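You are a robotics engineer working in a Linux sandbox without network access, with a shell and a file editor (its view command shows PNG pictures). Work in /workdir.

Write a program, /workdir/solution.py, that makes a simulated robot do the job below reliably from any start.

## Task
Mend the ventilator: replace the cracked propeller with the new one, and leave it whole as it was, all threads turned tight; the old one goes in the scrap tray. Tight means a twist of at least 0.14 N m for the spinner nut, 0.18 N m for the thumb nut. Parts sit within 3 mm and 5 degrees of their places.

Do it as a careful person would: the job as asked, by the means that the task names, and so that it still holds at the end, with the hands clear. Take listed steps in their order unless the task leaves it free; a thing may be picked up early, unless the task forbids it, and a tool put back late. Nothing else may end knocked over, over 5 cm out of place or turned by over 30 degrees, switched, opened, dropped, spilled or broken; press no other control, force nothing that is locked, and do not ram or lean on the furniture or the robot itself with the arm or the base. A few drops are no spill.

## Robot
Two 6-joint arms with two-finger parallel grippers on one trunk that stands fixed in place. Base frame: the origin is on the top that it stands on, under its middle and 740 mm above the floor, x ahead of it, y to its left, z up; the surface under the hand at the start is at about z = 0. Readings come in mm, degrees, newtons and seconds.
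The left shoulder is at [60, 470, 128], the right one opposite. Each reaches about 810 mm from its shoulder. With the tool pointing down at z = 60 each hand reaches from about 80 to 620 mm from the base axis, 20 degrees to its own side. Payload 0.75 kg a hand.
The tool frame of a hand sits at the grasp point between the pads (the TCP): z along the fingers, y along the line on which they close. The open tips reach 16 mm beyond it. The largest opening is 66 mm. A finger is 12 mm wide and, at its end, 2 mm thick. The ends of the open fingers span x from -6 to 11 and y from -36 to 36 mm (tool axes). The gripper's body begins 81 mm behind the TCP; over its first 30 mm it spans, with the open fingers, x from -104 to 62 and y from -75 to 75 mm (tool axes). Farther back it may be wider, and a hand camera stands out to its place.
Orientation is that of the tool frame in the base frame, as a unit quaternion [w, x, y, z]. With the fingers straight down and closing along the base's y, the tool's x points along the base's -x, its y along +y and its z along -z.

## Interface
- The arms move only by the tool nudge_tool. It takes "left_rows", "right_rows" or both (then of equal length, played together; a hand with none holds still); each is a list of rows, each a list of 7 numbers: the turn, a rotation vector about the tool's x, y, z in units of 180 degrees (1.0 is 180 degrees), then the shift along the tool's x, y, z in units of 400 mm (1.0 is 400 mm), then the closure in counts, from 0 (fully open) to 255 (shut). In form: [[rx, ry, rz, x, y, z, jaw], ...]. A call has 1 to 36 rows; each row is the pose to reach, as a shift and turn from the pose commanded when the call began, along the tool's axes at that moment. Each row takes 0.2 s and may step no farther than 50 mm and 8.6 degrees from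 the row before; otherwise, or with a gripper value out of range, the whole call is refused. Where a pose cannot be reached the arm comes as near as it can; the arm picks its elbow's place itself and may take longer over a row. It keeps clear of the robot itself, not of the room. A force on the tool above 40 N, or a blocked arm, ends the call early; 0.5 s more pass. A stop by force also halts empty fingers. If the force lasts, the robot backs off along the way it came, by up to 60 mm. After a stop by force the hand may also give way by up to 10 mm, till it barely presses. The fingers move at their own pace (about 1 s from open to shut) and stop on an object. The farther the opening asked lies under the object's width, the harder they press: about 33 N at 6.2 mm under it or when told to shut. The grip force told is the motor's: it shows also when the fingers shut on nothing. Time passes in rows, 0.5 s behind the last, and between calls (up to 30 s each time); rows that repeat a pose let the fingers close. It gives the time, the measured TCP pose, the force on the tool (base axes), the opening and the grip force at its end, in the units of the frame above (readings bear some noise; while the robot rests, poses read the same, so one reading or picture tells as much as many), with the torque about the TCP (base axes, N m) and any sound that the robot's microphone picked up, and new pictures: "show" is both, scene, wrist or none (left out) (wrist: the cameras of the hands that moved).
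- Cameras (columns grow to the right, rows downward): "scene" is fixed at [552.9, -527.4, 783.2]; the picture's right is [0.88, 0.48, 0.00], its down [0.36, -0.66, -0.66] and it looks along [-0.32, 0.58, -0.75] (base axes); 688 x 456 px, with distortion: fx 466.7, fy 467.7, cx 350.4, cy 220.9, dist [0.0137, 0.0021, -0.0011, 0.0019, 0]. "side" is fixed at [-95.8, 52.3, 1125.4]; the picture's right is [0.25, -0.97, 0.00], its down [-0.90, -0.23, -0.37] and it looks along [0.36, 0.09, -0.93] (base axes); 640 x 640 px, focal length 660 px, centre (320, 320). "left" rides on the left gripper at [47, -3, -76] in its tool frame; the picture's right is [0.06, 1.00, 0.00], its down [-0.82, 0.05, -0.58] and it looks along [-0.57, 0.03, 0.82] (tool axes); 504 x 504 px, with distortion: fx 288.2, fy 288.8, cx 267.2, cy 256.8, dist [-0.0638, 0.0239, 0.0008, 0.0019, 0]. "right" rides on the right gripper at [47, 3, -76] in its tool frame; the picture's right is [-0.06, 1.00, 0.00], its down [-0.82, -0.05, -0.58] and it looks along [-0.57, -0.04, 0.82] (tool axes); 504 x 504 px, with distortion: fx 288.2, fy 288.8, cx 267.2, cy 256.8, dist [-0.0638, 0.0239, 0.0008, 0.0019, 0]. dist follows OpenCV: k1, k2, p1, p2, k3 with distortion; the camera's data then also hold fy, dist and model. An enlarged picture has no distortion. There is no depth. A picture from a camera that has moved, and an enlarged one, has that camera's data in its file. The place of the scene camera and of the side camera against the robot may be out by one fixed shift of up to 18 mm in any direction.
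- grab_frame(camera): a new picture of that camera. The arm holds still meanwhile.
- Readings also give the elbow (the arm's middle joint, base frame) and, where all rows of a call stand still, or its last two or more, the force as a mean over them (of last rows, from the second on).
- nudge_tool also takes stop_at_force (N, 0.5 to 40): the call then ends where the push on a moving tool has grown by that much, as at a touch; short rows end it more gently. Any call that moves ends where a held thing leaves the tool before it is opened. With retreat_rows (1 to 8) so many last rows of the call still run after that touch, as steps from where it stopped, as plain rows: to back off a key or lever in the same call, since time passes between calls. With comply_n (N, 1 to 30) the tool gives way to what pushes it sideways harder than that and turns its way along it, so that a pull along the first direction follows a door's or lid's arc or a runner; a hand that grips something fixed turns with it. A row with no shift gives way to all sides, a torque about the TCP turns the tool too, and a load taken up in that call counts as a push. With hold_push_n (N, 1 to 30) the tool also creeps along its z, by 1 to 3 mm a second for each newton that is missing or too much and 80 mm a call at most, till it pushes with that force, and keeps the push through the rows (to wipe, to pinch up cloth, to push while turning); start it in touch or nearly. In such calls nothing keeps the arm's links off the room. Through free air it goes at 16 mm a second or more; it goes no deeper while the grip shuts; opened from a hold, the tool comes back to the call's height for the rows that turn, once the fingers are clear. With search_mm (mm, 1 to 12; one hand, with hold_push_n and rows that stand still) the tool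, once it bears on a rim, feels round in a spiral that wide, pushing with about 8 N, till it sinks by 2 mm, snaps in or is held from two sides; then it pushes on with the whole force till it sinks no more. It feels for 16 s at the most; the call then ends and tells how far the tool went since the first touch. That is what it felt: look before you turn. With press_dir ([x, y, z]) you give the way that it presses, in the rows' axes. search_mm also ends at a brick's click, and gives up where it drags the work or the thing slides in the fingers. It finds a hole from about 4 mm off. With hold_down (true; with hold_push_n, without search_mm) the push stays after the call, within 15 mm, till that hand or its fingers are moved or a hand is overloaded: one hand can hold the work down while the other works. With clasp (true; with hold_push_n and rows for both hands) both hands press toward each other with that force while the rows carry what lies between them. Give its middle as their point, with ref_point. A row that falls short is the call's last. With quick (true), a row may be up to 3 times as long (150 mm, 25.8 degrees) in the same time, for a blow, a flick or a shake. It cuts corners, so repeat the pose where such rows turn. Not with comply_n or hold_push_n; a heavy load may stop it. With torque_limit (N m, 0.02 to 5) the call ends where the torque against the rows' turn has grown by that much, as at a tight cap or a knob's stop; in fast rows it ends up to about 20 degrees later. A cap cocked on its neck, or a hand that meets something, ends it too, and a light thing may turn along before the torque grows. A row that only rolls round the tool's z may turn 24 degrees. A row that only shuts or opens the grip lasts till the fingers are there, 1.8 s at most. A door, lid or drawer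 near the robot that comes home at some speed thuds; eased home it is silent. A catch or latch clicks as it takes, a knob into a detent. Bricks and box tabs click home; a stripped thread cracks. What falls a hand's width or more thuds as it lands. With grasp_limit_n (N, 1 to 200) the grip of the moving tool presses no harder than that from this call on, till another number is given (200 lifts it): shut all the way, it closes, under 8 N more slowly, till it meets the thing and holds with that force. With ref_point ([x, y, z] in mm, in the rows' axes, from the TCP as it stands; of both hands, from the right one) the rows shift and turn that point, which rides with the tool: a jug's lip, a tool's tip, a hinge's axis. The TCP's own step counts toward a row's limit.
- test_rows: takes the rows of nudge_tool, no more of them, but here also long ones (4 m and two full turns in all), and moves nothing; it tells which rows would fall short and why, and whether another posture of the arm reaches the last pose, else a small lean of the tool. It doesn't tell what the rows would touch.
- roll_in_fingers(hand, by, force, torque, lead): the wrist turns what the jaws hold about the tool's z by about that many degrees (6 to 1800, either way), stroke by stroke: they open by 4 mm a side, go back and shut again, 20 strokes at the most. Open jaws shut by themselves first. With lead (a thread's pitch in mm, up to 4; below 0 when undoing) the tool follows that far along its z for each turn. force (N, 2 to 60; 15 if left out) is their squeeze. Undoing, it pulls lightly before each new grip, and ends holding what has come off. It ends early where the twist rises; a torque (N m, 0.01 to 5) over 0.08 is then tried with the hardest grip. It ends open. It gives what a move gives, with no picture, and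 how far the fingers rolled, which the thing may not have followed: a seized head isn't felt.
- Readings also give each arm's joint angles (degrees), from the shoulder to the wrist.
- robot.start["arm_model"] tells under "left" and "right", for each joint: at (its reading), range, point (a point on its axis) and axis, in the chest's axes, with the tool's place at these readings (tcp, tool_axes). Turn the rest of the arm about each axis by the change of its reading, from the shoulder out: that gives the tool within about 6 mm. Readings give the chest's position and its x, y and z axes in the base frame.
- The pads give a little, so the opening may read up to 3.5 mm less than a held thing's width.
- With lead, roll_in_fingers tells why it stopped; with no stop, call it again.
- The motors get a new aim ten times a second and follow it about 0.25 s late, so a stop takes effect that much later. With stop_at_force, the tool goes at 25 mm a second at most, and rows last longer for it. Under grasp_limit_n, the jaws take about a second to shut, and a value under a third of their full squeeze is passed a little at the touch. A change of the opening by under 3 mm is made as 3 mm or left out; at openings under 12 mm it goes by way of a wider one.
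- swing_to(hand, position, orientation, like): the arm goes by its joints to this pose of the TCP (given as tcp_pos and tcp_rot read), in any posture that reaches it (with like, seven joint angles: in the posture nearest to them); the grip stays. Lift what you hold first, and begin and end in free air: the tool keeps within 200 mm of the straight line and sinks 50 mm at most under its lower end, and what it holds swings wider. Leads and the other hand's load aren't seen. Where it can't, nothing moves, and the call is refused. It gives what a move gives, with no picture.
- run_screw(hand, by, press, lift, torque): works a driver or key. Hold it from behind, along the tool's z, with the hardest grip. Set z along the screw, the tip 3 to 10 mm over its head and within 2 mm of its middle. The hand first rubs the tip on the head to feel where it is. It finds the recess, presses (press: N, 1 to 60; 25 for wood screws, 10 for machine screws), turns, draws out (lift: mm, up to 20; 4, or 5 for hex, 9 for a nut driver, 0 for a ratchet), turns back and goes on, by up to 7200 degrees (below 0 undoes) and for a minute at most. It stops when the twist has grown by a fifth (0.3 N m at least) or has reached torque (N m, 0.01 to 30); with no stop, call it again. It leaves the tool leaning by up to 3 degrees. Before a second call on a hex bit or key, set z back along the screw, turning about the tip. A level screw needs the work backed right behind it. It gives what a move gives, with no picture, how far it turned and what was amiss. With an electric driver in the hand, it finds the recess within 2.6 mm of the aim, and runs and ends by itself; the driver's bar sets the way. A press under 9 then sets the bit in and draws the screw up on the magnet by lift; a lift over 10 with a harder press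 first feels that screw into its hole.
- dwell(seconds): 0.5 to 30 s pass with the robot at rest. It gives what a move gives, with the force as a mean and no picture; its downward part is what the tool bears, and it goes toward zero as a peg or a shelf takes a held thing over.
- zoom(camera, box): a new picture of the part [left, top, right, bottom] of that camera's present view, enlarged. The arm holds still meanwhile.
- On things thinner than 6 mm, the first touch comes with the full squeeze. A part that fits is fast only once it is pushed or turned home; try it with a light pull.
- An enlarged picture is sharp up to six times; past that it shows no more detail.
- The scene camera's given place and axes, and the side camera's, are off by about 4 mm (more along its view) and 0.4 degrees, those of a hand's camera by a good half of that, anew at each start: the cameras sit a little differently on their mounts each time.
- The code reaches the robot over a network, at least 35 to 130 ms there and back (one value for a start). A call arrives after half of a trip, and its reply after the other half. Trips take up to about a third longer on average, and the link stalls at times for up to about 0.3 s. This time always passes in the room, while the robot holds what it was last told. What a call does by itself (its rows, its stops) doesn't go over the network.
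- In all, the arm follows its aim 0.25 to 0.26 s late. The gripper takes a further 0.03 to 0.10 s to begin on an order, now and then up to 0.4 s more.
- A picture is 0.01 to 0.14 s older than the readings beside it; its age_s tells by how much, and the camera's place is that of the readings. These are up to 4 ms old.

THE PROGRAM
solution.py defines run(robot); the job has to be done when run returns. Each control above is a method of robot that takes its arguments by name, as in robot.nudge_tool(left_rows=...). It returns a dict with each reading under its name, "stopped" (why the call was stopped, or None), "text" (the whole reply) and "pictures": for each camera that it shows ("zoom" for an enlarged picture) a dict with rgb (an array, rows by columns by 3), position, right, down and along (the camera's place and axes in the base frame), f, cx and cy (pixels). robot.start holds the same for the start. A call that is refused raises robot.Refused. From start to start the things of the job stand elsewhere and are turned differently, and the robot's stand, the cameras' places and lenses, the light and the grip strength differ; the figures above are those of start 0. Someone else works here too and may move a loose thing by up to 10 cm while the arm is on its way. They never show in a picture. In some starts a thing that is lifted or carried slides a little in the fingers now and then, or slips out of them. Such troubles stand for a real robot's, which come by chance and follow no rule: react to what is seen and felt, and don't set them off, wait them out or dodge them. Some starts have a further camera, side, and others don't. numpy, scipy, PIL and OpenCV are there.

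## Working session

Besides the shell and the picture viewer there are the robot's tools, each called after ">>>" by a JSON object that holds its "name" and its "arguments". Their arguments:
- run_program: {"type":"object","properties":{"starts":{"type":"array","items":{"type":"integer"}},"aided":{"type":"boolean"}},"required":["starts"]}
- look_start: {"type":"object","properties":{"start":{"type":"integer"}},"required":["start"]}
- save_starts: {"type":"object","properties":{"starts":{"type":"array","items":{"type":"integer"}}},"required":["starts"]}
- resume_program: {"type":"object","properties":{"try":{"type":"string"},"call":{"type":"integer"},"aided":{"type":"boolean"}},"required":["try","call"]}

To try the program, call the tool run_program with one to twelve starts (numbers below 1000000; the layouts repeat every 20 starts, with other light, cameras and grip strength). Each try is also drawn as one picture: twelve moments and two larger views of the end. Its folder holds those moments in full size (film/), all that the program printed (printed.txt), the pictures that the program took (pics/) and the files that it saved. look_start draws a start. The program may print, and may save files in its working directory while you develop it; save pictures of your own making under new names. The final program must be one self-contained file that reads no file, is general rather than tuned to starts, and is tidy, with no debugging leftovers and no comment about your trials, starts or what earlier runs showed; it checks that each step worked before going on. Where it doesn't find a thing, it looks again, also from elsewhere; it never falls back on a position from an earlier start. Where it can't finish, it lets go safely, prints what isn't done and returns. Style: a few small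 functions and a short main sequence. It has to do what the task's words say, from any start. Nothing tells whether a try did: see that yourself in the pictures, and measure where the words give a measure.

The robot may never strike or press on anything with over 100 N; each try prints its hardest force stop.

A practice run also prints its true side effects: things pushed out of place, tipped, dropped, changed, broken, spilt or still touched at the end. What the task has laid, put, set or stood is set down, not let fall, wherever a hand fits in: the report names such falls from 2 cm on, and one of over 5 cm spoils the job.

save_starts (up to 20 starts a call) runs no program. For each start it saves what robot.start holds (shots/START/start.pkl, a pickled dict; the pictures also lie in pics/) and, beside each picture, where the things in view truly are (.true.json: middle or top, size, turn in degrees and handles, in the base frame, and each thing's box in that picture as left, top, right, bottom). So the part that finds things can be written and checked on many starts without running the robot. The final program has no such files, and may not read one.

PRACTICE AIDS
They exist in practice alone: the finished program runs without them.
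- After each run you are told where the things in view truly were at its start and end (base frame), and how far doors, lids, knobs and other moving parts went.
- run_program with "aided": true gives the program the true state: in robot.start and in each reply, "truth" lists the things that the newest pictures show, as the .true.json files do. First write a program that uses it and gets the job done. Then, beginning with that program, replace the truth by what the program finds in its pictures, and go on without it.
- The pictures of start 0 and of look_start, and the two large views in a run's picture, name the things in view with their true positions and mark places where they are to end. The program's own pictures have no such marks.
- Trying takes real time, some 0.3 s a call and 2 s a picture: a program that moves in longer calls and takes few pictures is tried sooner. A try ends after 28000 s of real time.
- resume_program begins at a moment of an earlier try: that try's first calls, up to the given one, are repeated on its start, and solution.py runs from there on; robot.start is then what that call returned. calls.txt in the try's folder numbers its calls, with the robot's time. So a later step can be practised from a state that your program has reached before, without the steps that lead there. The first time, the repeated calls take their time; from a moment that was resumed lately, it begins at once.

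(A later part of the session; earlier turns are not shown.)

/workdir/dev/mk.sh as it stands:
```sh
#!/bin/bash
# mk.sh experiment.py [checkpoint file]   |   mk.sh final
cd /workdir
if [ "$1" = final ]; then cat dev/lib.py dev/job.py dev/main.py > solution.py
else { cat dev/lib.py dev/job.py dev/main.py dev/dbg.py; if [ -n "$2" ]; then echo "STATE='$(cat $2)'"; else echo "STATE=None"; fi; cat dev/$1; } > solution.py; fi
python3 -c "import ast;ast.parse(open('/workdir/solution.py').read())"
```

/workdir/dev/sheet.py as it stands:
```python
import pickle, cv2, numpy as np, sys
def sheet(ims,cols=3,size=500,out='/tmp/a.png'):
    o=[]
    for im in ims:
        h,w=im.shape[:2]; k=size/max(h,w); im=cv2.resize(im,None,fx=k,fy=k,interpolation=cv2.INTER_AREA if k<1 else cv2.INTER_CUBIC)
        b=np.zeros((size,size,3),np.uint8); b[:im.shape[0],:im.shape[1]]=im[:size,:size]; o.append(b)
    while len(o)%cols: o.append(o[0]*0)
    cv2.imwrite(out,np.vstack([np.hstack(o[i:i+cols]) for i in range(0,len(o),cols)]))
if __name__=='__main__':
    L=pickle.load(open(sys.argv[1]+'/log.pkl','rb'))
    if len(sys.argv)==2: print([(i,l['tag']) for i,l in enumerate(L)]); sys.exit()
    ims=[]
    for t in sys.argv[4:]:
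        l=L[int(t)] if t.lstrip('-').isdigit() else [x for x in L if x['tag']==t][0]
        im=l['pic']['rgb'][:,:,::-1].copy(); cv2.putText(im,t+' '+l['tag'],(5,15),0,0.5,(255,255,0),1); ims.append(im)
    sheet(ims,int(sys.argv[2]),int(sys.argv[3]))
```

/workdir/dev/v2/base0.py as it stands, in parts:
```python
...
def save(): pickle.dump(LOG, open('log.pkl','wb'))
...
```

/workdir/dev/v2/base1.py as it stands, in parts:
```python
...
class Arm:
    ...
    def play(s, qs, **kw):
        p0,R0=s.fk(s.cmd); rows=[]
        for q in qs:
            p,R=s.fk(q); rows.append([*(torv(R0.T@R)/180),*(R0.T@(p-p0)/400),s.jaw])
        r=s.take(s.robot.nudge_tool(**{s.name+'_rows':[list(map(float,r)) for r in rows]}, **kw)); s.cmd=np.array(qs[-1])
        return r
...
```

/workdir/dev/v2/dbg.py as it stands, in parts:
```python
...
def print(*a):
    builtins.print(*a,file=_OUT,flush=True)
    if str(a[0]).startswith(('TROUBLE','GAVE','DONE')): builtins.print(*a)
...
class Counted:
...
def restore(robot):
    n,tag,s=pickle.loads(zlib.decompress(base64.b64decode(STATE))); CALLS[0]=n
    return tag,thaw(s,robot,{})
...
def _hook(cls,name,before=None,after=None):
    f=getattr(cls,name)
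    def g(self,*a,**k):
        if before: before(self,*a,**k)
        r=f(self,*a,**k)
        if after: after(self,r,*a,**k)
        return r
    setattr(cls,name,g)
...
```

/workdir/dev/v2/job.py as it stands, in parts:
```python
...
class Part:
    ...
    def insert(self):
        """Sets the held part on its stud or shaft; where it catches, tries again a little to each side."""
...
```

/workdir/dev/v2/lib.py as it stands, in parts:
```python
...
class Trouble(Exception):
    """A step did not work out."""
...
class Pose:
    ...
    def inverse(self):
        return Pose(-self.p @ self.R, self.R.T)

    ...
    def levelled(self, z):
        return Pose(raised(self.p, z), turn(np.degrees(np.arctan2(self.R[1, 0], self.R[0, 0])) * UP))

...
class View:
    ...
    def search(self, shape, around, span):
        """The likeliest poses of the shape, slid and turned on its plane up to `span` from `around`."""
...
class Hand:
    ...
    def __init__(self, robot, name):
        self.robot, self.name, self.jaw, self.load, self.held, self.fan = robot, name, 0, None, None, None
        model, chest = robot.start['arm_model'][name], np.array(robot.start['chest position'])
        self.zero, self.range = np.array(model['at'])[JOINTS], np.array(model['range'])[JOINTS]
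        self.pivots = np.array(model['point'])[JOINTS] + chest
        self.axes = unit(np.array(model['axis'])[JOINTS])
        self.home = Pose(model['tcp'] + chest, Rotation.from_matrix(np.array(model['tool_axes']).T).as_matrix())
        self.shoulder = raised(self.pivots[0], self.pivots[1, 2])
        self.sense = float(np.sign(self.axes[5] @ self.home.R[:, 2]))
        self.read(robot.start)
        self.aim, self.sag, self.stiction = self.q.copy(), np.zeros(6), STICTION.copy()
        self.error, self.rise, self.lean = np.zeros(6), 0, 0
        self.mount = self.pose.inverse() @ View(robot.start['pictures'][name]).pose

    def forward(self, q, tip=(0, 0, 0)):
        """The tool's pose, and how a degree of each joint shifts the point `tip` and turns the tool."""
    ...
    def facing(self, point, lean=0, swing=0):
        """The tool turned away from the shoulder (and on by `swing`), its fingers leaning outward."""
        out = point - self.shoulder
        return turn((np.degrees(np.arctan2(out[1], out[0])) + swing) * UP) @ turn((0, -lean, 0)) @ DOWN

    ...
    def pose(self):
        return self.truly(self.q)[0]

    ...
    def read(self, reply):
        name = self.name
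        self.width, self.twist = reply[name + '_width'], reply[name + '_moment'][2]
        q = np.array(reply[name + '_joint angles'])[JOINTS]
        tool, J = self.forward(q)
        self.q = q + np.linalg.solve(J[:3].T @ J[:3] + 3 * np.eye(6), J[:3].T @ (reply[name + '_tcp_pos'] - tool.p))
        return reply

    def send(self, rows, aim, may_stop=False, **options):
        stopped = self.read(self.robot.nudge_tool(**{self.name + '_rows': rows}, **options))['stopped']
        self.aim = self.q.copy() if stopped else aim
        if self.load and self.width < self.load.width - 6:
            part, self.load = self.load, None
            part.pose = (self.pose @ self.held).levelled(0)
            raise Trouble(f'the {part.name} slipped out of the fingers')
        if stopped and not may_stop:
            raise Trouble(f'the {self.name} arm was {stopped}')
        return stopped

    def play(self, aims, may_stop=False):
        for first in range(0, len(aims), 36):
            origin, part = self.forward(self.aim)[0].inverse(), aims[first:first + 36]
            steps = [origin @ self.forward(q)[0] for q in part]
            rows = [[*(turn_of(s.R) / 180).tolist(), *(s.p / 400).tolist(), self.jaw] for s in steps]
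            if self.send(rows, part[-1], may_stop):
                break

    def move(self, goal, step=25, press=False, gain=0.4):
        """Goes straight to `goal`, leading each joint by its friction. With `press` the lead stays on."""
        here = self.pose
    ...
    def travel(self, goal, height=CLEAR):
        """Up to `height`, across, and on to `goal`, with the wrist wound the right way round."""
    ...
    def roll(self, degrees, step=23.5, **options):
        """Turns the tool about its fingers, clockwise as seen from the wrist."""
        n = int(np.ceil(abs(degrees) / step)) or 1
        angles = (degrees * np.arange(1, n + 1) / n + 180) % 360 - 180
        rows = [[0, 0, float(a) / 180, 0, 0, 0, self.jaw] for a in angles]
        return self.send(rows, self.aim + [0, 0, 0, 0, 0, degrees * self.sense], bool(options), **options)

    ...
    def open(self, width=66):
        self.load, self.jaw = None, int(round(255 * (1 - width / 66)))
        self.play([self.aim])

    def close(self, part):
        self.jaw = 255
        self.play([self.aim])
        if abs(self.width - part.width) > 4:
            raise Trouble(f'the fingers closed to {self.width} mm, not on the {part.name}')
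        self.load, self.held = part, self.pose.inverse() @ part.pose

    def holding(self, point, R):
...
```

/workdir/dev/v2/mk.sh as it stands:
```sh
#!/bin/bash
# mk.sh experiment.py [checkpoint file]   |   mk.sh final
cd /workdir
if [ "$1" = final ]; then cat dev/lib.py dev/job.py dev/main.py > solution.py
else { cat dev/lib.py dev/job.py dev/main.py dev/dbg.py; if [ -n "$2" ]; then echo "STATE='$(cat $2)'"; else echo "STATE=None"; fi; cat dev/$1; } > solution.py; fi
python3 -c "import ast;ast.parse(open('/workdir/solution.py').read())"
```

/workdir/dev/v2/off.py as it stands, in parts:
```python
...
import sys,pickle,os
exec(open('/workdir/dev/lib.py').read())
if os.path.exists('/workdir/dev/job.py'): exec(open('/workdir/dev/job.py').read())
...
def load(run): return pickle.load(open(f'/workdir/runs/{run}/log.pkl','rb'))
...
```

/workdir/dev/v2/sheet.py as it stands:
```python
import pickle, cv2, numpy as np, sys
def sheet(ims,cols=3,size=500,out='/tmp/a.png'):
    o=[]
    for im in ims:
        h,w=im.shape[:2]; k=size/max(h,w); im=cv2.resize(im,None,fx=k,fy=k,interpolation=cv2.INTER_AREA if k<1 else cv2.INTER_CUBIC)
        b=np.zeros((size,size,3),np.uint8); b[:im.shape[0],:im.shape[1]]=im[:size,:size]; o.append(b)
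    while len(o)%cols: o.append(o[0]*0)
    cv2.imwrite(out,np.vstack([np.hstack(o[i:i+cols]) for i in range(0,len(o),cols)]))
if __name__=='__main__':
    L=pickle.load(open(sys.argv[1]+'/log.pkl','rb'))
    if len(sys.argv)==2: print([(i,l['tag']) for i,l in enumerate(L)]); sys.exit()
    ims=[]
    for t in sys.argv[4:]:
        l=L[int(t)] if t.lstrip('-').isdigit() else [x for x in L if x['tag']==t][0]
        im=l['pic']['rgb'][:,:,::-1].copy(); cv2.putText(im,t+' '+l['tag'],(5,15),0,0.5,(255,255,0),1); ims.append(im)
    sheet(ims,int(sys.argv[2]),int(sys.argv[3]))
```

```bash
cd /workdir; d=$(ls -d runs/* | tail -1); echo $d; grep -vE "trim|find #|HOLD" $d/dbg.txt | grep -E "picked|over|down|up |lying|>>" | cut -c1-260; python3 dev/sheet.py $d; dev/mk.sh e19.py runs/031_start113/ck_5.txt
```

```text
runs/035_start113
up {'name': 'thumb nut', 'centre': [310.0, 198.0, 10.0], 'size': [27.0, 26.0, 20.0], 'yaw': -72.0, 'tilt': 0, 'foot_top_z': [0.0, 20.0]}
picked     t=671.5 p [298.31 193.54  19.07] rot [-37.8   18.71 136.11] F [-0.3  3.1  0.1] M [-0.16 -0.04 -0.06] w 25.2 g 33.0 q6 -143.7 a-q [-0.72  0.62 -0.36  0.4  -0.26 -1.72] 
over       t=677.3 p [300.78 197.37  47.47] rot [-14.81 -37.03 -50.73] F [ 5.5 -4.3 -3.4] M [0.12 0.05 0.02] w 25.2 g 33.2 q6 4.2 a-q [ -0.36   1.03   5.1   11.88 -14.67  -9.04] 
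down       t=679.9 p [297.56 202.42  22.41] rot [-15.66 -38.66 -50.18] F [ 1.7  0.7 11.3] M [0.2  0.12 0.  ] w 25.2 g 33.1 q6 -7.0 a-q [  0.21   5.89   3.54   0.89 -14.85   2.08] 
lying {'name': 'thumb nut', 'centre': [307.0, 208.0, 12.0], 'size': [27.0, 26.0, 20.0], 'yaw': 70.0, 'tilt': 46, 'foot_top_z': [-7.0, 32.0]}
picked     t=729.1 p [279.56 214.27  31.09] rot [  4.26   9.8  -48.95] F [ 0.6 -1.1 -1.3] M [ 0.02 -0.01 -0.02] w 0.0 g 24.0 q6 -1.8 a-q [-1.22 -3.    5.06  2.48 -9.86 -0.69] 
over       t=735.5 p [300.94 190.64  56.93] rot [  1.05  -0.81 140.53] F [ 0.4 -0.8  0.8] M [-0.02 -0.03  0.02] w 0.0 g 23.0 q6 -171.9 a-q [-1.42 -3.38  6.18  2.76 -9.92 -0.61] 
down       t=738.4 p [295.59 197.7   19.54] rot [  2.    -1.24 141.08] F [ 0.6 -1.8  2.7] M [0.01 0.07 0.  ] w 0.0 g 24.2 q6 -171.5 a-q [ -1.37  -1.41   5.37   2.86 -10.55  -0.96] 
picked     t=766.6 p [302.75 195.71  78.45] rot [-44.33  23.96 135.18] F [ 1.9 -1.3 -3.7] M [ 0.11  0.1  -0.01] w 0.0 g 23.7 q6 -164.5 a-q [ -1.01  -0.82   5.38  12.97 -13.14 -10.5 ] 
over       t=772.0 p [306.73 194.77  92.98] rot [-17.86 -42.64 -46.86] F [-0.4 -1.6  4. ] M [0.14 0.12 0.03] w 0.0 g 23.6 q6 10.4 a-q [ -0.39   5.58  10.8   17.68 -27.66 -14.25] 
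down       t=775.2 p [300.13 204.8   69.69] rot [-16.1  -40.12 -47.77] F [-1.2 -2.3  3. ] M [0.18 0.08 0.08] w 0.0 g 23.8 q6 23.2 a-q [  0.27  13.69  11.18  31.67 -36.84 -27.44] 
[(0, ''), (1, ''), (2, ''), (3, ''), (4, ''), (5, 'up far'), (6, 'up 0 100'), (7, 'up 0 30'), (8, 'up -90 30'), (9, 'up -130 100'), (10, 'up 60 30'), (11, 'pre'), (12, 'held'), (13, 'held2'), (14, 'lying far'), (15, 'lying 0 100'), (16, 'lying 0 30'), (17, 'lying -90 30'), (18, 'lying -130 100'), (19, 'lying 60 30'), (20, 'pre'), (21, 'held'), (22, 'held2'), (23, 'pre'), (24, 'held'), (25, 'held2')]
```

>>> {"name": "resume_program", "arguments": {"try": "031_start113", "call": 225, "aided": true}}

```text
start 113: the program ran to its end; ended at 595 s after 129 calls; force stops 0; side effects: none; picture: runs/036_start113/film.png
truly, at the start (base frame, mm): propeller middle [156.0, -215.0, 16.0], turned 114.0 degrees; louvre panel middle [307.0, 0.0, 105.0], turned -90.0 degrees; spinner nut middle [320.0, 0.0, 83.0], turned -90.0 degrees; thumb nut middle [213.0, 0.0, 100.0], turned -90.0 degrees; cracked propeller middle [321.0, 0.0, 54.0], turned -90.0 degrees; scrap tray top [420.0, -250.0, 4.0], turned -90.0 degrees; scrap tray middle [420.0, -250.0, 15.0], turned -90.0 degrees; fan leaflet middle [562.0, 349.0, 133.0], turned -93.0 degrees
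truly, at the end (base frame, mm): propeller middle [318.0, 0.0, 54.0], turned 98.0 degrees; louvre panel middle [43.0, 207.0, 20.0], turned -90.0 degrees; spinner nut middle [308.0, 200.0, 13.0], turned -42.0 degrees; thumb nut middle [255.0, 178.0, 10.0], turned -69.0 degrees; cracked propeller middle [422.0, -250.0, 20.0], turned -115.0 degrees; scrap tray top [420.0, -250.0, 4.0], turned -90.0 degrees; fan leaflet middle [562.0, 349.0, 133.0], turned -93.0 degrees; scrap tray middle [420.0, -250.0, 15.0], turned -90.0 degrees
```

```bash
cd /workdir; d=runs/035_start113; grep -n "" $d/dbg.txt | sed -n 22,62p | cut -c1-230; python3 dev/sheet.py $d 4 400 11 12 13 14 15 16 17 18
```

```text
22:  l move t=633.2 c366 to [301.91 189.57 121.  ] miss [0.17 0.23 0.6 ] rot [-0.03 -0.05  0.04] F [-1.7  1.8 -1.6] w 40.2 
23:  l move t=635.2 c368 to [301.91 189.57  51.  ] miss [-1.15 -1.51 -1.04] rot [-0.08  0.24 -0.29] F [ 1.  -1.7  0.2] w 40.2 
24:  l move t=640.2 c370 to [301.91 189.57  51.  ] miss [-0.02 -0.88 -0.89] rot [-0.11 -0.03  0.04] F [ 1.3 -2.  -1. ] w 40.2 
25:  l move t=643.5 c372 to [301.91 189.57 121.  ] miss [-0.24  0.49 -0.03] rot [ 0.2  -0.1   0.21] F [ 0.9 -0.6  0.9] w 40.2 
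26:  l move t=648.1 c375 to [301.91 189.57  51.  ] miss [-0.66 -0.34  0.6 ] rot [0.04 0.11 0.09] F [-0.5  0.3 -0.4] w 40.2 
27:  l move t=651.0 c378 to [301.65 189.07  90.  ] miss [-0.46  0.27 -0.18] rot [-0.14 -0.01 -0.04] F [ 0.8 -1.3 -0.2] w 66.0 
28:  l move t=656.8 c380 to [273.46 222.57  90.  ] miss [-1.5  -1.25  2.26] rot [-0.1  -0.38 -0.17] F [-1.5  0.2 -1.7] w 66.0 
29:  l move t=658.3 c381 to [273.46 222.57  78.09] miss [0.65 0.11 0.11] rot [ 0.38 -0.3   0.38] F [ 0.5  0.1 -1.6] w 66.0 
30:  l move t=660.1 c382 to [287.69 206.07  44.55] miss [1.77 0.05 1.02] rot [ 0.14 -0.5   0.48] F [ 0.7  0.9 -0.7] w 66.0 
31:  l move t=663.3 c385 to [298.36 193.7   19.39] miss [2.23 0.21 0.14] rot [ 0.07 -0.32  0.52] F [-0.1  0.9 -1.5] w 45.0 
32:  l trim c391 miss [ 0.65  0.43 -0.51]
33:picked     t=671.5 p [298.31 193.54  19.07] rot [-37.8   18.71 136.11] F [-0.3  3.1  0.1] M [-0.16 -0.04 -0.06] w 25.2 g 33.0 q6 -143.7 a-q [-0.72  0.62 -0.36  0.4  -0.26 -1.72] 
34:  l move t=673.7 c393 to [298.31 193.54  49.07] miss [ 0.3   0.25 -0.9 ] rot [-0.04  0.45  0.09] F [ 1.2 -0.8 -2.6] w 25.2 
35:  l move t=677.3 c396 to [297.14 195.11  47.82] miss [ 3.64  2.26 -0.35] rot [ 8.42  3.24 -2.34] F [ 5.5 -4.3 -3.4] w 25.2 
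36:over       t=677.3 p [300.78 197.37  47.47] rot [-14.81 -37.03 -50.73] F [ 5.5 -4.3 -3.4] M [0.12 0.05 0.02] w 25.2 g 33.2 q6 4.2 a-q [ -0.36   1.03   5.1   11.88 -14.67  -9.04] 
37:  l move t=679.9 c398 to [297.14 195.11  13.82] miss [0.43 7.31 8.59] rot [ 6.92  2.25 -2.04] F [ 1.7  0.7 11.3] w 25.2 PRESS
38:down       t=679.9 p [297.56 202.42  22.41] rot [-15.66 -38.66 -50.18] F [ 1.7  0.7 11.3] M [0.2  0.12 0.  ] w 25.2 g 33.1 q6 -7.0 a-q [  0.21   5.89   3.54   0.89 -14.85   2.08] 
39:  l move t=683.9 c401 to [296.   209.63  57.67] miss [ 0.54 -1.11  2.93] rot [ 7.25  3.68 -3.37] F [ 3.9 -3.8  0.3] w 45.2 
40:  l move t=687.0 c403 to [296.35 208.6  160.  ] miss [  5.56 -13.39   1.97] rot [ 6.26  3.65 -3.39] F [ 0.3  0.6 -0.9] w 66.0 
41:  l move t=689.4 c404 to [282.15 213.81 200.  ] miss [  7.6  -15.92  -0.77] rot [ 5.82  4.67 -2.94] F [-1.2  0.7 -2.8] w 66.0 
42:lying {'name': 'thumb nut', 'centre': [307.0, 208.0, 12.0], 'size': [27.0, 26.0, 20.0], 'yaw': 70.0, 'tilt': 46, 'foot_top_z': [-7.0, 32.0]}
43:  l move t=693.0 c406 to [301.91 189.57 121.  ] miss [ 4.38 -4.6   0.75] rot [ 5.01  4.31 -1.42] F [ 0.7 -0.9  0.9] w 66.0 
44:  l move t=695.0 c408 to [301.91 189.57  51.  ] miss [-0.06  4.68  4.89] rot [ 4.38  3.58 -0.53] F [-0.9  1.2  0.2] w 66.0 
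45:  l move t=700.1 c410 to [301.91 189.57  51.  ] miss [-1.27  5.47  1.37] rot [ 4.35  3.53 -0.24] F [ 0.   0.5 -1.5] w 66.0 
46:  l move t=703.3 c412 to [301.91 189.57 121.  ] miss [ 3.72 -5.81  0.21] rot [ 3.98  3.39 -0.39] F [ 4.8 -5.1  0.7] w 66.0 
47:  l move t=707.7 c415 to [301.91 189.57  51.  ] miss [-2.93  5.98  4.6 ] rot [3.66 3.18 0.2 ] F [-1.7  1.5 -1.3] w 66.0 
48:  l move t=711.9 c419 to [301.91 189.57  94.  ] miss [ 0.02 -2.11  3.13] rot [ 3.19  3.06 -0.49] F [ 3.7 -4.5  0.4] w 66.0 
49:  l move t=713.6 c420 to [301.91 189.57  54.  ] miss [-2.46  5.53  8.33] rot [2.94 2.35 0.14] F [-1.4  1.5 -1.9] w 66.0 
50:  l move t=717.2 c423 to [301.91 189.57  24.  ] miss [-7.14 10.99  8.45] rot [2.78 2.22 0.13] F [-1.5  2.2  0.1] w 45.0 
51:  l move t=719.0 c424 to [301.91 189.57  24.  ] miss [-8.46 12.16  3.66] rot [2.96 2.38 0.31] F [-3.2  3.1 -2.2] w 45.0 
52:  l move t=720.8 c425 to [301.91 189.57  24.  ] miss [-5.65  7.37  2.71] rot [2.52 2.08 0.22] F [-0.1  1.2 -0.8] w 45.0 
53:  l trim c431 miss [-22.68  25.28   7.1 ]
54:picked     t=729.1 p [279.56 214.27  31.09] rot [  4.26   9.8  -48.95] F [ 0.6 -1.1 -1.3] M [ 0.02 -0.01 -0.02] w 0.0 g 24.0 q6 -1.8 a-q [-1.22 -3.    5.06  2.48 -9.86 -0.69] 
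55:  l move t=731.3 c433 to [279.56 214.27  61.09] miss [-1.43 -1.03  3.35] rot [ 1.28  1.12 -0.32] F [ 1.9 -1.8  2.1] w 0.0 
56:  l move t=735.5 c436 to [301.91 189.57  54.  ] miss [-0.97  1.06  2.93] rot [ 0.86  0.55 -0.24] F [ 0.4 -0.8  0.8] w 0.0 
57:over       t=735.5 p [300.94 190.64  56.93] rot [  1.05  -0.81 140.53] F [ 0.4 -0.8  0.8] M [-0.02 -0.03  0.02] w 0.0 g 23.0 q6 -171.9 a-q [-1.42 -3.38  6.18  2.76 -9.92 -0.61] 
58:  l move t=738.4 c438 to [301.91 189.57  20.  ] miss [-6.33  8.13 -0.46] rot [1.41 1.12 0.33] F [ 0.6 -1.8  2.7] w 0.0 PRESS
59:down       t=738.4 p [295.59 197.7   19.54] rot [  2.    -1.24 141.08] F [ 0.6 -1.8  2.7] M [0.01 0.07 0.  ] w 0.0 g 24.2 q6 -171.5 a-q [ -1.37  -1.41   5.37   2.86 -10.55  -0.96] 
60:  l move t=742.4 c441 to [291.56 204.33  52.95] miss [-2.18  1.82  2.84] rot [0.69 0.79 0.15] F [ 0.2 -0.6 -0.5] w 45.0 
61:  l move t=745.9 c444 to [289.28 206.12  90.  ] miss [ 0.65 -3.6  -2.25] rot [ 0.57  0.59 -0.23] F [ 3.1 -4.5  0.4] w 66.0 
62:  l move t=748.9 c445 to [273.46 222.57  81.09] miss [-0.92  5.61 17.59] rot [-0.12 -0.49  0.35] F [ 0.7 -0.8  1.7] w 66.0 
```

View /tmp/a.png

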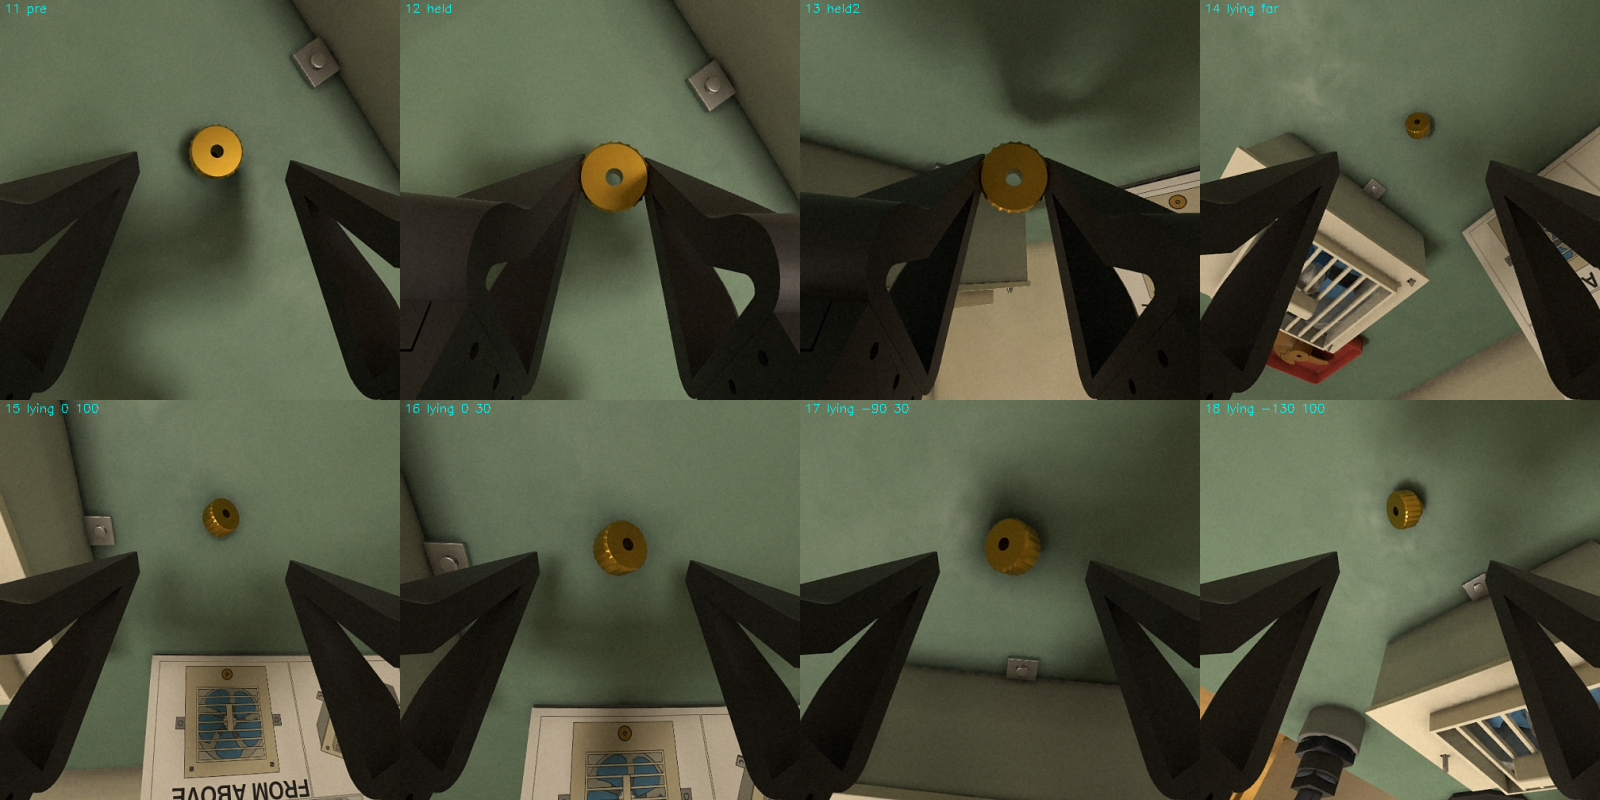

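```bash
cd /workdir; cat > dev/e20.py <<'E'
def run(robot):
    robot=Counted(robot)
    try:
        first,job=restore(robot)
        h=job.left; c=h.fan((-10,200,60)); pad=np.array([0,0,10.])
        def tool(c,R,back=0): return Pose(c-R@pad-back*R[:,2],R)
        def st(tag): print(tag,'q',h.q,'aim-q',h.aim-h.q,[l for l in h.reply['text'].split('\n') if not l.startswith(('left_','right_','chest','clock'))])
        print('error',h.error)
        h.travel(tool(c,h.facing(c,0))); st('vert')
        for lean in (20,33,40,47,52,33,0):
            h.move(tool(c,h.facing(c,lean))); st(f'lean {lean}')
        qa=h.q.copy(); qa[3]=0
        for d in (-40,-70,-85,-40,0):
            qb=qa+[0,0,0,0,d,0]; qb[2]+=-0.25*d
            h.play(list(np.linspace(h.aim,qb,12))+[qb]); st(f'joint {d}')
    finally: save()
E
dev/mk.sh e20.py runs/031_start113/ck_7.txt
```

```text
(no output)
```

>>> {"name": "resume_program", "arguments": {"try": "031_start113", "call": 335, "aided": true}}

```text
start 113: the program ran to its end; ended at 620 s after 14 calls; force stops 0; side effects: none; picture: runs/037_start113/film.png
truly, at the start (base frame, mm): propeller middle [156.0, -215.0, 16.0], turned 114.0 degrees; louvre panel middle [307.0, 0.0, 105.0], turned -90.0 degrees; spinner nut middle [320.0, 0.0, 83.0], turned -90.0 degrees; thumb nut middle [213.0, 0.0, 100.0], turned -90.0 degrees; cracked propeller middle [321.0, 0.0, 54.0], turned -90.0 degrees; scrap tray top [420.0, -250.0, 4.0], turned -90.0 degrees; scrap tray middle [420.0, -250.0, 15.0], turned -90.0 degrees; fan leaflet middle [562.0, 349.0, 133.0], turned -93.0 degrees
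truly, at the end (base frame, mm): propeller middle [318.0, 0.0, 54.0], turned 98.0 degrees; louvre panel middle [307.0, 0.0, 105.0], turned -90.0 degrees; spinner nut middle [320.0, 0.0, 83.0], turned -65.0 degrees; thumb nut middle [256.0, 179.0, 10.0], turned -70.0 degrees; cracked propeller middle [422.0, -250.0, 20.0], turned -115.0 degrees; scrap tray top [420.0, -250.0, 4.0], turned -90.0 degrees; fan leaflet middle [562.0, 349.0, 133.0], turned -93.0 degrees; scrap tray middle [420.0, -250.0, 15.0], turned -90.0 degrees
```

```bash
cd /workdir; d=$(ls -d runs/* | tail -1); echo $d; cut -c1-420 $d/dbg.txt
```

```text
runs/037_start113
error [ 0.    0.09 -0.15  3.73  0.84  1.78]
  l move t=588.0 c336 to [301.79 191.14 160.  ] miss [-3.    0.54  3.77] rot [-0.91 -0.21 -0.04] F [1.4 0.3 0.3] w 66.0 
  l move t=590.2 c337 to [301.79 191.14  70.  ] miss [-0.3  -1.25  2.71] rot [-0.46 -0.13  0.19] F [ 0.  -0.4 -0.7] w 66.0 
vert q [ 49.14   8.79 109.96  -3.48  60.08  -1.7 ] aim-q [-0.1   0.49 -0.35 -0.44  0.08 -0.84] ["left joints allow a turn about the tool's z of: [170.0, -170.0]"]
  l move t=592.4 c338 to [299.55 193.73  69.4 ] miss [-0.18 -0.9   2.14] rot [-0.11 -0.41 -0.13] F [ 2.4 -1.8 -0.6] w 66.0 
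lean 20 q [ 49.35  -1.73 126.77  -4.18  33.86  -1.4 ] aim-q [-0.33  0.6  -0.35  0.14  0.1  -1.19] ["left joints allow a turn about the tool's z of: [170.0, -170.0]"]
  l move t=594.4 c339 to [298.23 195.26  68.39] miss [-0.54 -1.56  2.42] rot [-0.22 -0.41 -0.07] F [-0.5 -1.4 -1.8] w 66.0 
lean 33 q [ 49.5   -6.14 137.08  -4.9   14.88  -0.5 ] aim-q [-0.55  0.7  -0.33  0.98  0.15 -2.2 ] ["left joints allow a turn about the tool's z of: [170.0, -170.0]"]
  l move t=596.1 c340 to [297.58 196.    67.66] miss [ 0.14 -0.14  0.6 ] rot [ 0.06 -0.2   0.5 ] F [-0.1  0.4 -1.1] w 66.0 
lean 40 q [ 49.5   -6.98 142.31 -12.6    3.9    7.6 ] aim-q [ -0.66   0.55  -0.33   8.96   0.02 -10.58] ["left joints allow a turn about the tool's z of: [200.0, -180.0]"]
  l move t=597.3 c341 to [297.   196.67  66.82] miss [ 2.5  -0.29  2.77] rot [4.19 3.22 0.46] F [ 3.7 -3.9  0.4] w 66.0 
lean 47 q [ 49.15  -7.17 143.19 -17.6    1.59  12.2 ] aim-q [ -0.42   0.92   3.65  14.26  -9.69 -15.48] ["left hand out of reach, approached as far as the arm can: row 3 (row 3: the arm can't take that pose from this posture; short by 11.0 mm and 4.0 degrees)", "left joints allow a turn about the tool's z of: [310.0, -200.0]"]
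  l move t=599.2 c342 to [296.63 197.1   66.16] miss [-1.9   1.72 -0.92] rot [4.13 3.42 0.34] F [ 0.  -2.  -3.6] w 66.0 
lean 52 q [ 49.5   -6.99 147.66   1.3   -8.08  -6.4 ] aim-q [-0.78  1.91  2.61 -4.36 -9.51  2.83] ["left joints allow a turn about the tool's z of: [170.0, -180.0]"]
  l move t=600.5 c343 to [298.23 195.26  68.39] miss [-1.99  5.64 -5.84] rot [-6.74 -5.7   0.46] F [-1.1  1.  -4.5] w 66.0 
lean 33 q [ 48.71  -6.82 144.84  10.    -0.58 -15.4 ] aim-q [ -0.11   1.89  -7.51 -13.36  15.05  12.14] ["left hand out of reach, approached as far as the arm can: row 2 (row 2: the arm can't take that pose from this posture; short by 5.0 mm and 5.0 degrees)", "left joints allow a turn about the tool's z of: [220.0, -320.0]"]
  l move t=603.7 c344 to [301.79 191.14  70.  ] miss [-0.77 -1.04 -0.89] rot [-7.33 -5.39 -0.06] F [ 1.5 -1.7  0. ] w 66.0 
lean 0 q [ 48.87   4.33 117.39  -2.71  48.48  -2.7 ] aim-q [-0.17  6.   -7.43 -0.92 11.4  -0.29] ["left joints allow a turn about the tool's z of: [170.0, -170.0]"]
joint -40 q [ 49.74   1.68 133.33   0.6   -4.19  -1.6 ] aim-q [-0.86  2.64 -5.94 -0.6  12.67 -1.1 ] ["left joints allow a turn about the tool's z of: [180.0, -180.0]"]
joint -70 q [ 49.59   2.04 139.79   0.9  -35.49  -2.2 ] aim-q [-0.71  2.29 -4.91 -0.9  13.97 -0.5 ] ["left joints allow a turn about the tool's z of: [170.0, -170.0]"]
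joint -85 q [ 49.64   3.07 142.83   1.19 -50.31  -2.  ] aim-q [-0.76  1.26 -4.19 -1.19 13.79 -0.7 ] ["left joints allow a turn about the tool's z of: [170.0, -170.0]"]
joint -40 q [ 49.25   1.83 134.31  -4.9   -4.89   3.4 ] aim-q [-0.38  2.49 -6.92  4.9  13.37 -6.1 ] ["left joints allow a turn about the tool's z of: [190.0, -180.0]"]
joint 0 q [ 49.2   -0.86 125.93   1.7   36.01  -3.3 ] aim-q [-0.33  5.18 -8.55 -1.7  12.48  0.6 ] ["left joints allow a turn about the tool's z of: [170.0, -180.0]"]
```

```bash
cd /workdir; python3 - <<'E'
import glob,re,numpy as np,pickle
for d in sorted(glob.glob('runs/029_*')+glob.glob('runs/031_*')):
    out=[]
    for l in open(d+'/dbg.txt'):
        m=re.search(r'(\w) move t=(\S+) c(\d+) to \[(.*?)\] miss \[(.*?)\] rot \[(.*?)\]',l)
        if m and 'PRESS' not in l:
            r=np.linalg.norm(np.array(m[6].split(),float)); p=np.linalg.norm(np.array(m[5].split(),float))
            if r>1.6 or p>7: out.append(f'{m[1]}c{m[3]}:{p:.0f}mm,{r:.1f}')
    L=pickle.load(open(d+'/log.pkl','rb'))
    q5=[l['q'][4] for l in L if l.get('hand')=='right']
    print(d[5:],'min q5 right %.0f'%min(q5),'left %.0f'%min(l['q'][4] for l in L if l.get('hand')=='left'),' '.join(out[:12]))
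E
```

```text
029_start1 min q5 right 2 left 57 rc30:7mm,0.8 rc32:3mm,1.6 lc156:8mm,0.8 rc181:20mm,1.7 rc230:8mm,0.9 rc237:5mm,1.7
029_start10 min q5 right 23 left 60 lc13:9mm,0.9 rc20:8mm,0.9 rc28:7mm,0.7 rc190:18mm,1.5 rc241:9mm,1.0 rc243:9mm,0.6 lc266:10mm,0.5 lc270:8mm,0.6 lc331:8mm,1.8 lc344:10mm,0.7 lc346:9mm,0.9 lc360:7mm,1.4
029_start11 min q5 right 16 left 54 rc20:14mm,1.3 rc30:3mm,1.6 lc74:7mm,0.9 lc92:9mm,0.9 rc183:16mm,1.3 rc237:8mm,2.1 lc311:7mm,1.4 lc416:8mm,1.3
029_start12 min q5 right 6 left 56 rc28:11mm,0.9 lc81:9mm,1.2 lc165:5mm,1.6 rc182:22mm,1.9 rc220:14mm,1.0 rc251:10mm,0.9 rc266:6mm,2.2 lc361:7mm,1.0 lc387:8mm,1.0
029_start14 min q5 right 16 left 55 rc20:10mm,1.0 rc30:5mm,1.9 rc178:13mm,1.2 rc211:12mm,1.5 rc214:7mm,0.4 rc245:8mm,0.5 rc252:5mm,1.7 lc334:7mm,1.3 lc346:8mm,0.8
029_start15 min q5 right 48 left 53 rc182:8mm,0.8 rc212:12mm,1.1 rc214:8mm,0.7 rc232:4mm,2.1 lc325:9mm,0.9 lc346:8mm,0.7 lc383:8mm,0.4
029_start3 min q5 right 16 left 52 rc20:9mm,1.0 rc30:7mm,1.7 rc181:16mm,1.5 rc185:8mm,0.6 rc221:7mm,0.9 rc224:10mm,0.9 rc245:8mm,0.4 rc279:7mm,1.7
029_start4 min q5 right 51 left 52 rc20:7mm,1.0 lc91:7mm,0.8 rc163:13mm,1.1 rc170:10mm,1.0 rc202:8mm,0.8 rc221:14mm,1.3 rc223:7mm,0.8 rc238:5mm,1.8 lc303:7mm,1.4
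029_start5 min q5 right 45 left 53 rc20:9mm,0.6 rc26:8mm,0.8 rc30:6mm,1.7 lc93:8mm,1.1 lc110:7mm,0.7 rc193:9mm,1.2 rc204:9mm,0.9 rc206:8mm,0.6 rc238:10mm,1.1 rc271:6mm,1.7
029_start6 min q5 right 32 left 53 rc20:8mm,0.9 rc177:13mm,1.3 rc214:8mm,0.8 rc216:8mm,0.6 rc228:7mm,1.8 lc245:7mm,0.9 lc324:8mm,1.4 lc365:8mm,0.8 lc380:8mm,0.5
029_start7 min q5 right 15 left 55 rc20:10mm,1.0 rc181:15mm,1.4 rc232:9mm,0.6 rc236:8mm,0.7 rc239:6mm,2.3
029_start9 min q5 right 53 left 50 lc74:9mm,1.3 lc95:7mm,1.1 rc178:8mm,1.0 rc213:12mm,1.0 rc242:5mm,1.9 lc445:8mm,1.0
031_start113 min q5 right 53 left 55 rc26:7mm,0.9 lc76:8mm,1.2 lc106:11mm,1.0 rc170:10mm,1.1 rc209:12mm,1.2 rc225:4mm,1.8 lc242:8mm,0.8 lc297:9mm,0.9 lc301:6mm,1.8 lc316:7mm,1.1 lc318:7mm,0.7 lc417:9mm,1.3
031_start117 min q5 right 17 left 53 rc20:11mm,1.0 rc32:5mm,1.8 lc79:8mm,1.1 lc98:9mm,0.9 rc178:18mm,1.5 rc195:6mm,1.6 rc234:9mm,2.3 lc320:9mm,1.0 lc322:8mm,1.0
031_start119 min q5 right 55 left 53 lc76:8mm,0.8 rc188:11mm,1.0 rc219:10mm,1.0 rc239:5mm,1.8 lc316:8mm,0.9 lc333:8mm,1.0 lc335:7mm,1.1 lc348:7mm,1.1
```

```bash
cd /workdir; d=runs/036_start113; grep -E "^(picked|over|down|up |lying)|>>" $d/dbg.txt | cut -c1-200; python3 dev/sheet.py $d; python3 dev/sheet.py $d 4 400 11 13 14 15 16 17 19 21
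```

```text
up {'name': 'spinner nut', 'centre': [311.0, 198.0, 13.0], 'size': [32.0, 32.0, 25.0], 'yaw': -49.0, 'tilt': 0, 'foot_top_z': [0.0, 25.0]}
picked     t=474.7 p [299.46 193.02  20.26] rot [-36.68  23.35 140.54] F [-0.6 -3.1  1.5] M [0.08 0.29 0.28] w 30.5 g 32.5 q6 -171.8 a-q [-0.18  0.17 -0.19 -3.68  0.39 -0.62] 
over       t=481.4 p [298.25 193.77  47.72] rot [-20.09 -44.26 -46.11] F [ 1.3 -2.7 -3.6] M [-0.11 -0.11  0.  ] w 29.8 g 32.8 q6 -3.3 a-q [-0.44 -0.2  -0.12 -2.04  0.44  1.38] 
down       t=484.0 p [301.03 189.62  25.56] rot [-21.21 -46.12 -46.21] F [ 0.7  1.8 16.5] M [ 0.08 -0.04  0.01] w 29.8 g 32.7 q6 -1.7 a-q [-0.42  2.18  0.61 -0.42  0.42  0.16] 
lying {'name': 'spinner nut', 'centre': [314.0, 194.0, 15.0], 'size': [32.0, 32.0, 25.0], 'yaw': 43.0, 'tilt': 90, 'foot_top_z': [-4.0, 35.0]}
picked     t=524.6 p [302.19 189.35  24.23] rot [ -0.21  -0.   -49.36] F [-0.8  0.6  0.1] M [-0.03 -0.06  0.  ] w 29.0 g 33.2 q6 -2.2 a-q [-0.07 -0.05 -0.33 -0.7   0.1   0.51] 
over       t=530.6 p [303.03 189.61  54.69] rot [ -0.25   0.17 141.06] F [ 1.3 -1.2 -0.1] M [ 0.1   0.12 -0.01] w 29.0 g 32.9 q6 -171.7 a-q [-0.02 -0.14 -0.12 -0.51  0.13  0.1 ] 
down       t=533.2 p [304.14 188.94  23.65] rot [ -0.84   0.28 141.12] F [ 1.3  1.3 19.1] M [0.26 0.39 0.04] w 29.0 g 33.1 q6 -171.5 a-q [-0.03  1.37  0.38 -0.33 -0.29 -0.21] 
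picked     t=554.8 p [298.59 193.2   21.69] rot [-36.16  24.54 142.84] F [-1.7 -1.5 -0.3] M [-0.01  0.22  0.32] w 30.5 g 32.7 q6 -172.3 a-q [-0.26 -0.   -0.23 -3.82  0.34 -0.74] 
over       t=561.2 p [297.43 193.69  52.21] rot [-20.38 -43.97 -46.31] F [ 0.4 -0.8 -1.9] M [-0.12 -0.09  0.  ] w 30.5 g 32.7 q6 -1.0 a-q [-0.33  0.06 -0.08  0.17  0.05 -0.68] 
down       t=564.0 p [297.71 193.49  18.48] rot [-20.13 -44.23 -46.64] F [ 1.6 -2.2  4.7] M [0.14 0.13 0.02] w 30.5 g 33.4 q6 -2.3 a-q [-0.51  1.03  0.43 -0.4  -0.36  0.08] 
down {'name': 'spinner nut', 'centre': [308.0, 200.0, 13.0], 'size': [32.0, 32.0, 25.0], 'yaw': -42.0, 'tilt': 180, 'foot_top_z': [0.0, 25.0]}
[(0, ''), (1, ''), (2, ''), (3, ''), (4, ''), (5, 'up far'), (6, 'up 0 100'), (7, 'up 0 30'), (8, 'up -90 30'), (9, 'up -130 100'), (10, 'up 60 30'), (11, 'pre'), (12, 'held'), (13, 'held2'), (14, 'lying far'), (15, 'lying 0 100'), (16, 'lying 0 30'), (17, 'lying -90 30'), (18, 'lying -130 100'), (19, 'lying 60 30'), (20, 'pre'), (21, 'held'), (22, 'held2'), (23, 'pre'), (24, 'held'), (25, 'held2'), (26, 'down far'), (27, 'down 0 100'), (28, 'down 0 30'), (29, 'down -90 30'), (30, 'down -130 100'), (31, 'down 60 30')]
```

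View /tmp/a.png

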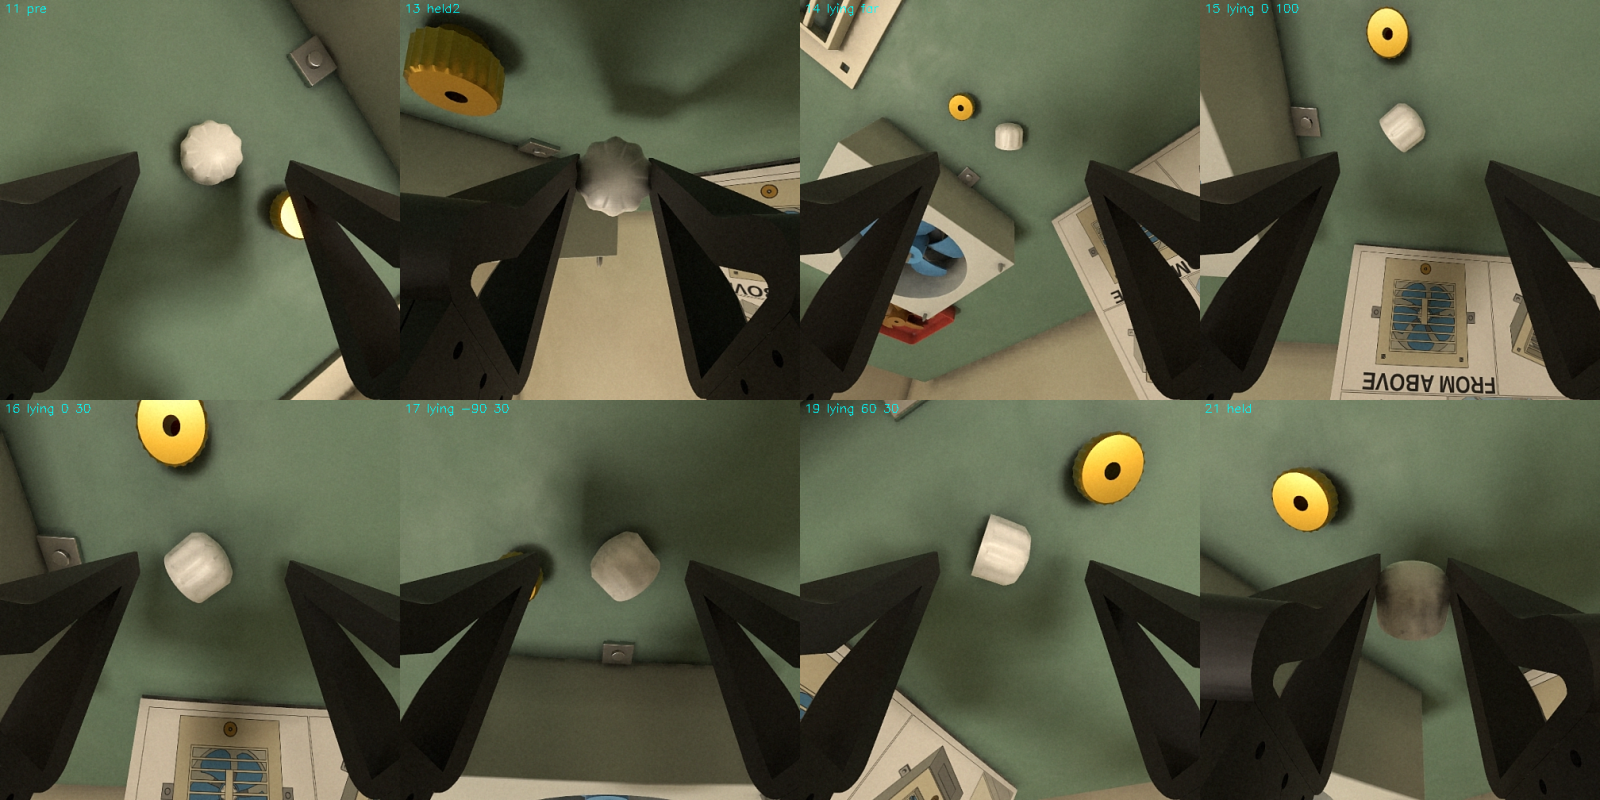

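```bash
cd /workdir; d=runs/036_start113; python3 dev/sheet.py $d 4 330 26 27 28 31
python3 - <<'E'
import re
s=open('/workdir/dev/lib.py').read()
old=s[s.index("    def send(self"):s.index("    def play(self")]
new='''    def send(self, rows, aim, may_stop=False, **options):
        reply = self.read(self.robot.nudge_tool(**{self.name + '_rows': rows}, **options))
        if 'out of reach' in reply['text']:
            reply = self.swing(aim)
        stopped = reply['stopped']
        self.aim = self.q.copy() if stopped else aim
        if self.load and self.width < self.load_width - 6:
            part, self.load = self.load, None
            part.pose = (self.pose @ self.held).levelled(0)
            raise Trouble(f'the {part.name} slipped out of the fingers')
        if stopped and not may_stop:
            raise Trouble(f'the {self.name} arm was {stopped}')
        return stopped

    def swing(self, aim):
        """Goes by the joints, which gets through a straight wrist where rows give up."""
        goal, self.aim = self.forward(aim)[0], self.q.copy()
        return self.read(self.robot.swing_to(hand=self.name, position=goal.p.tolist(), like=np.insert(aim, 2, 0).tolist(),
                                             orientation=np.roll(Rotation.from_matrix(goal.R).as_quat(), 1).tolist()))

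'''
s=s.replace(old,new)
s=s.replace('''        if abs(self.width - part.width) > 4:
            raise Trouble(f'the fingers closed to {self.width} mm, not on the {part.name}')
        self.load, self.held = part, self.pose.inverse() @ part.pose
''','''        if not -8 < self.width - part.width < 4:
            raise Trouble(f'the fingers closed to {self.width} mm, not on the {part.name}')
        self.load, self.load_width, self.held = part, self.width, self.pose.inverse() @ part.pose
''')
s=s.replace("self.robot, self.name, self.jaw, self.load, self.held, self.fan = robot, name, 0, None, None, None","self.robot, self.name, self.jaw, self.fan = robot, name, 0, None\n        self.load, self.load_width, self.held = None, 0, None")
open('/workdir/dev/lib.py','w').write(s)
s=open('/workdir/dev/dbg.py').read()
s+='''_hook(Hand,'swing',after=lambda h,r,aim:print('   >> SWING t',r['clock'],'q',h.q,'aim-q',aim-h.q,r['stopped']))
'''
open('/workdir/dev/dbg.py','w').write(s)
s=open('/workdir/dev/e20.py').read()
s=s[:s.index("        qa=h.q")].replace("(20,33,40,47,52,33,0)","(33,40,47,52,33,0,28,52,41,42,43,44,0)")+"    finally: save()\n"
open('/workdir/dev/e20.py','w').write(s)
E
dev/mk.sh e20.py runs/031_start113/ck_7.txt
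```

```text
(no output)
```

View /tmp/a.png

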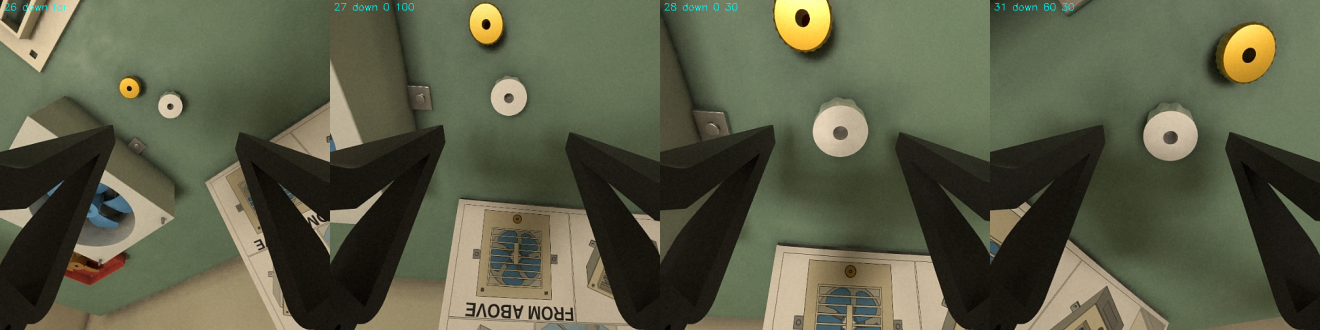

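>>> {"name": "resume_program", "arguments": {"try": "031_start113", "call": 335, "aided": true}}

```text
start 113: the program ran to its end; ended at 619 s after 16 calls; force stops 0; side effects: none; picture: runs/038_start113/film.png
truly, at the start (base frame, mm): propeller middle [156.0, -215.0, 16.0], turned 114.0 degrees; louvre panel middle [307.0, 0.0, 105.0], turned -90.0 degrees; spinner nut middle [320.0, 0.0, 83.0], turned -90.0 degrees; thumb nut middle [213.0, 0.0, 100.0], turned -90.0 degrees; cracked propeller middle [321.0, 0.0, 54.0], turned -90.0 degrees; scrap tray top [420.0, -250.0, 4.0], turned -90.0 degrees; scrap tray middle [420.0, -250.0, 15.0], turned -90.0 degrees; fan leaflet middle [562.0, 349.0, 133.0], turned -93.0 degrees
truly, at the end (base frame, mm): propeller middle [318.0, 0.0, 54.0], turned 98.0 degrees; louvre panel middle [307.0, 0.0, 105.0], turned -90.0 degrees; spinner nut middle [320.0, 0.0, 83.0], turned -65.0 degrees; thumb nut middle [256.0, 179.0, 10.0], turned -70.0 degrees; cracked propeller middle [422.0, -250.0, 20.0], turned -115.0 degrees; scrap tray top [420.0, -250.0, 4.0], turned -90.0 degrees; fan leaflet middle [562.0, 349.0, 133.0], turned -93.0 degrees; scrap tray middle [420.0, -250.0, 15.0], turned -90.0 degrees
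```

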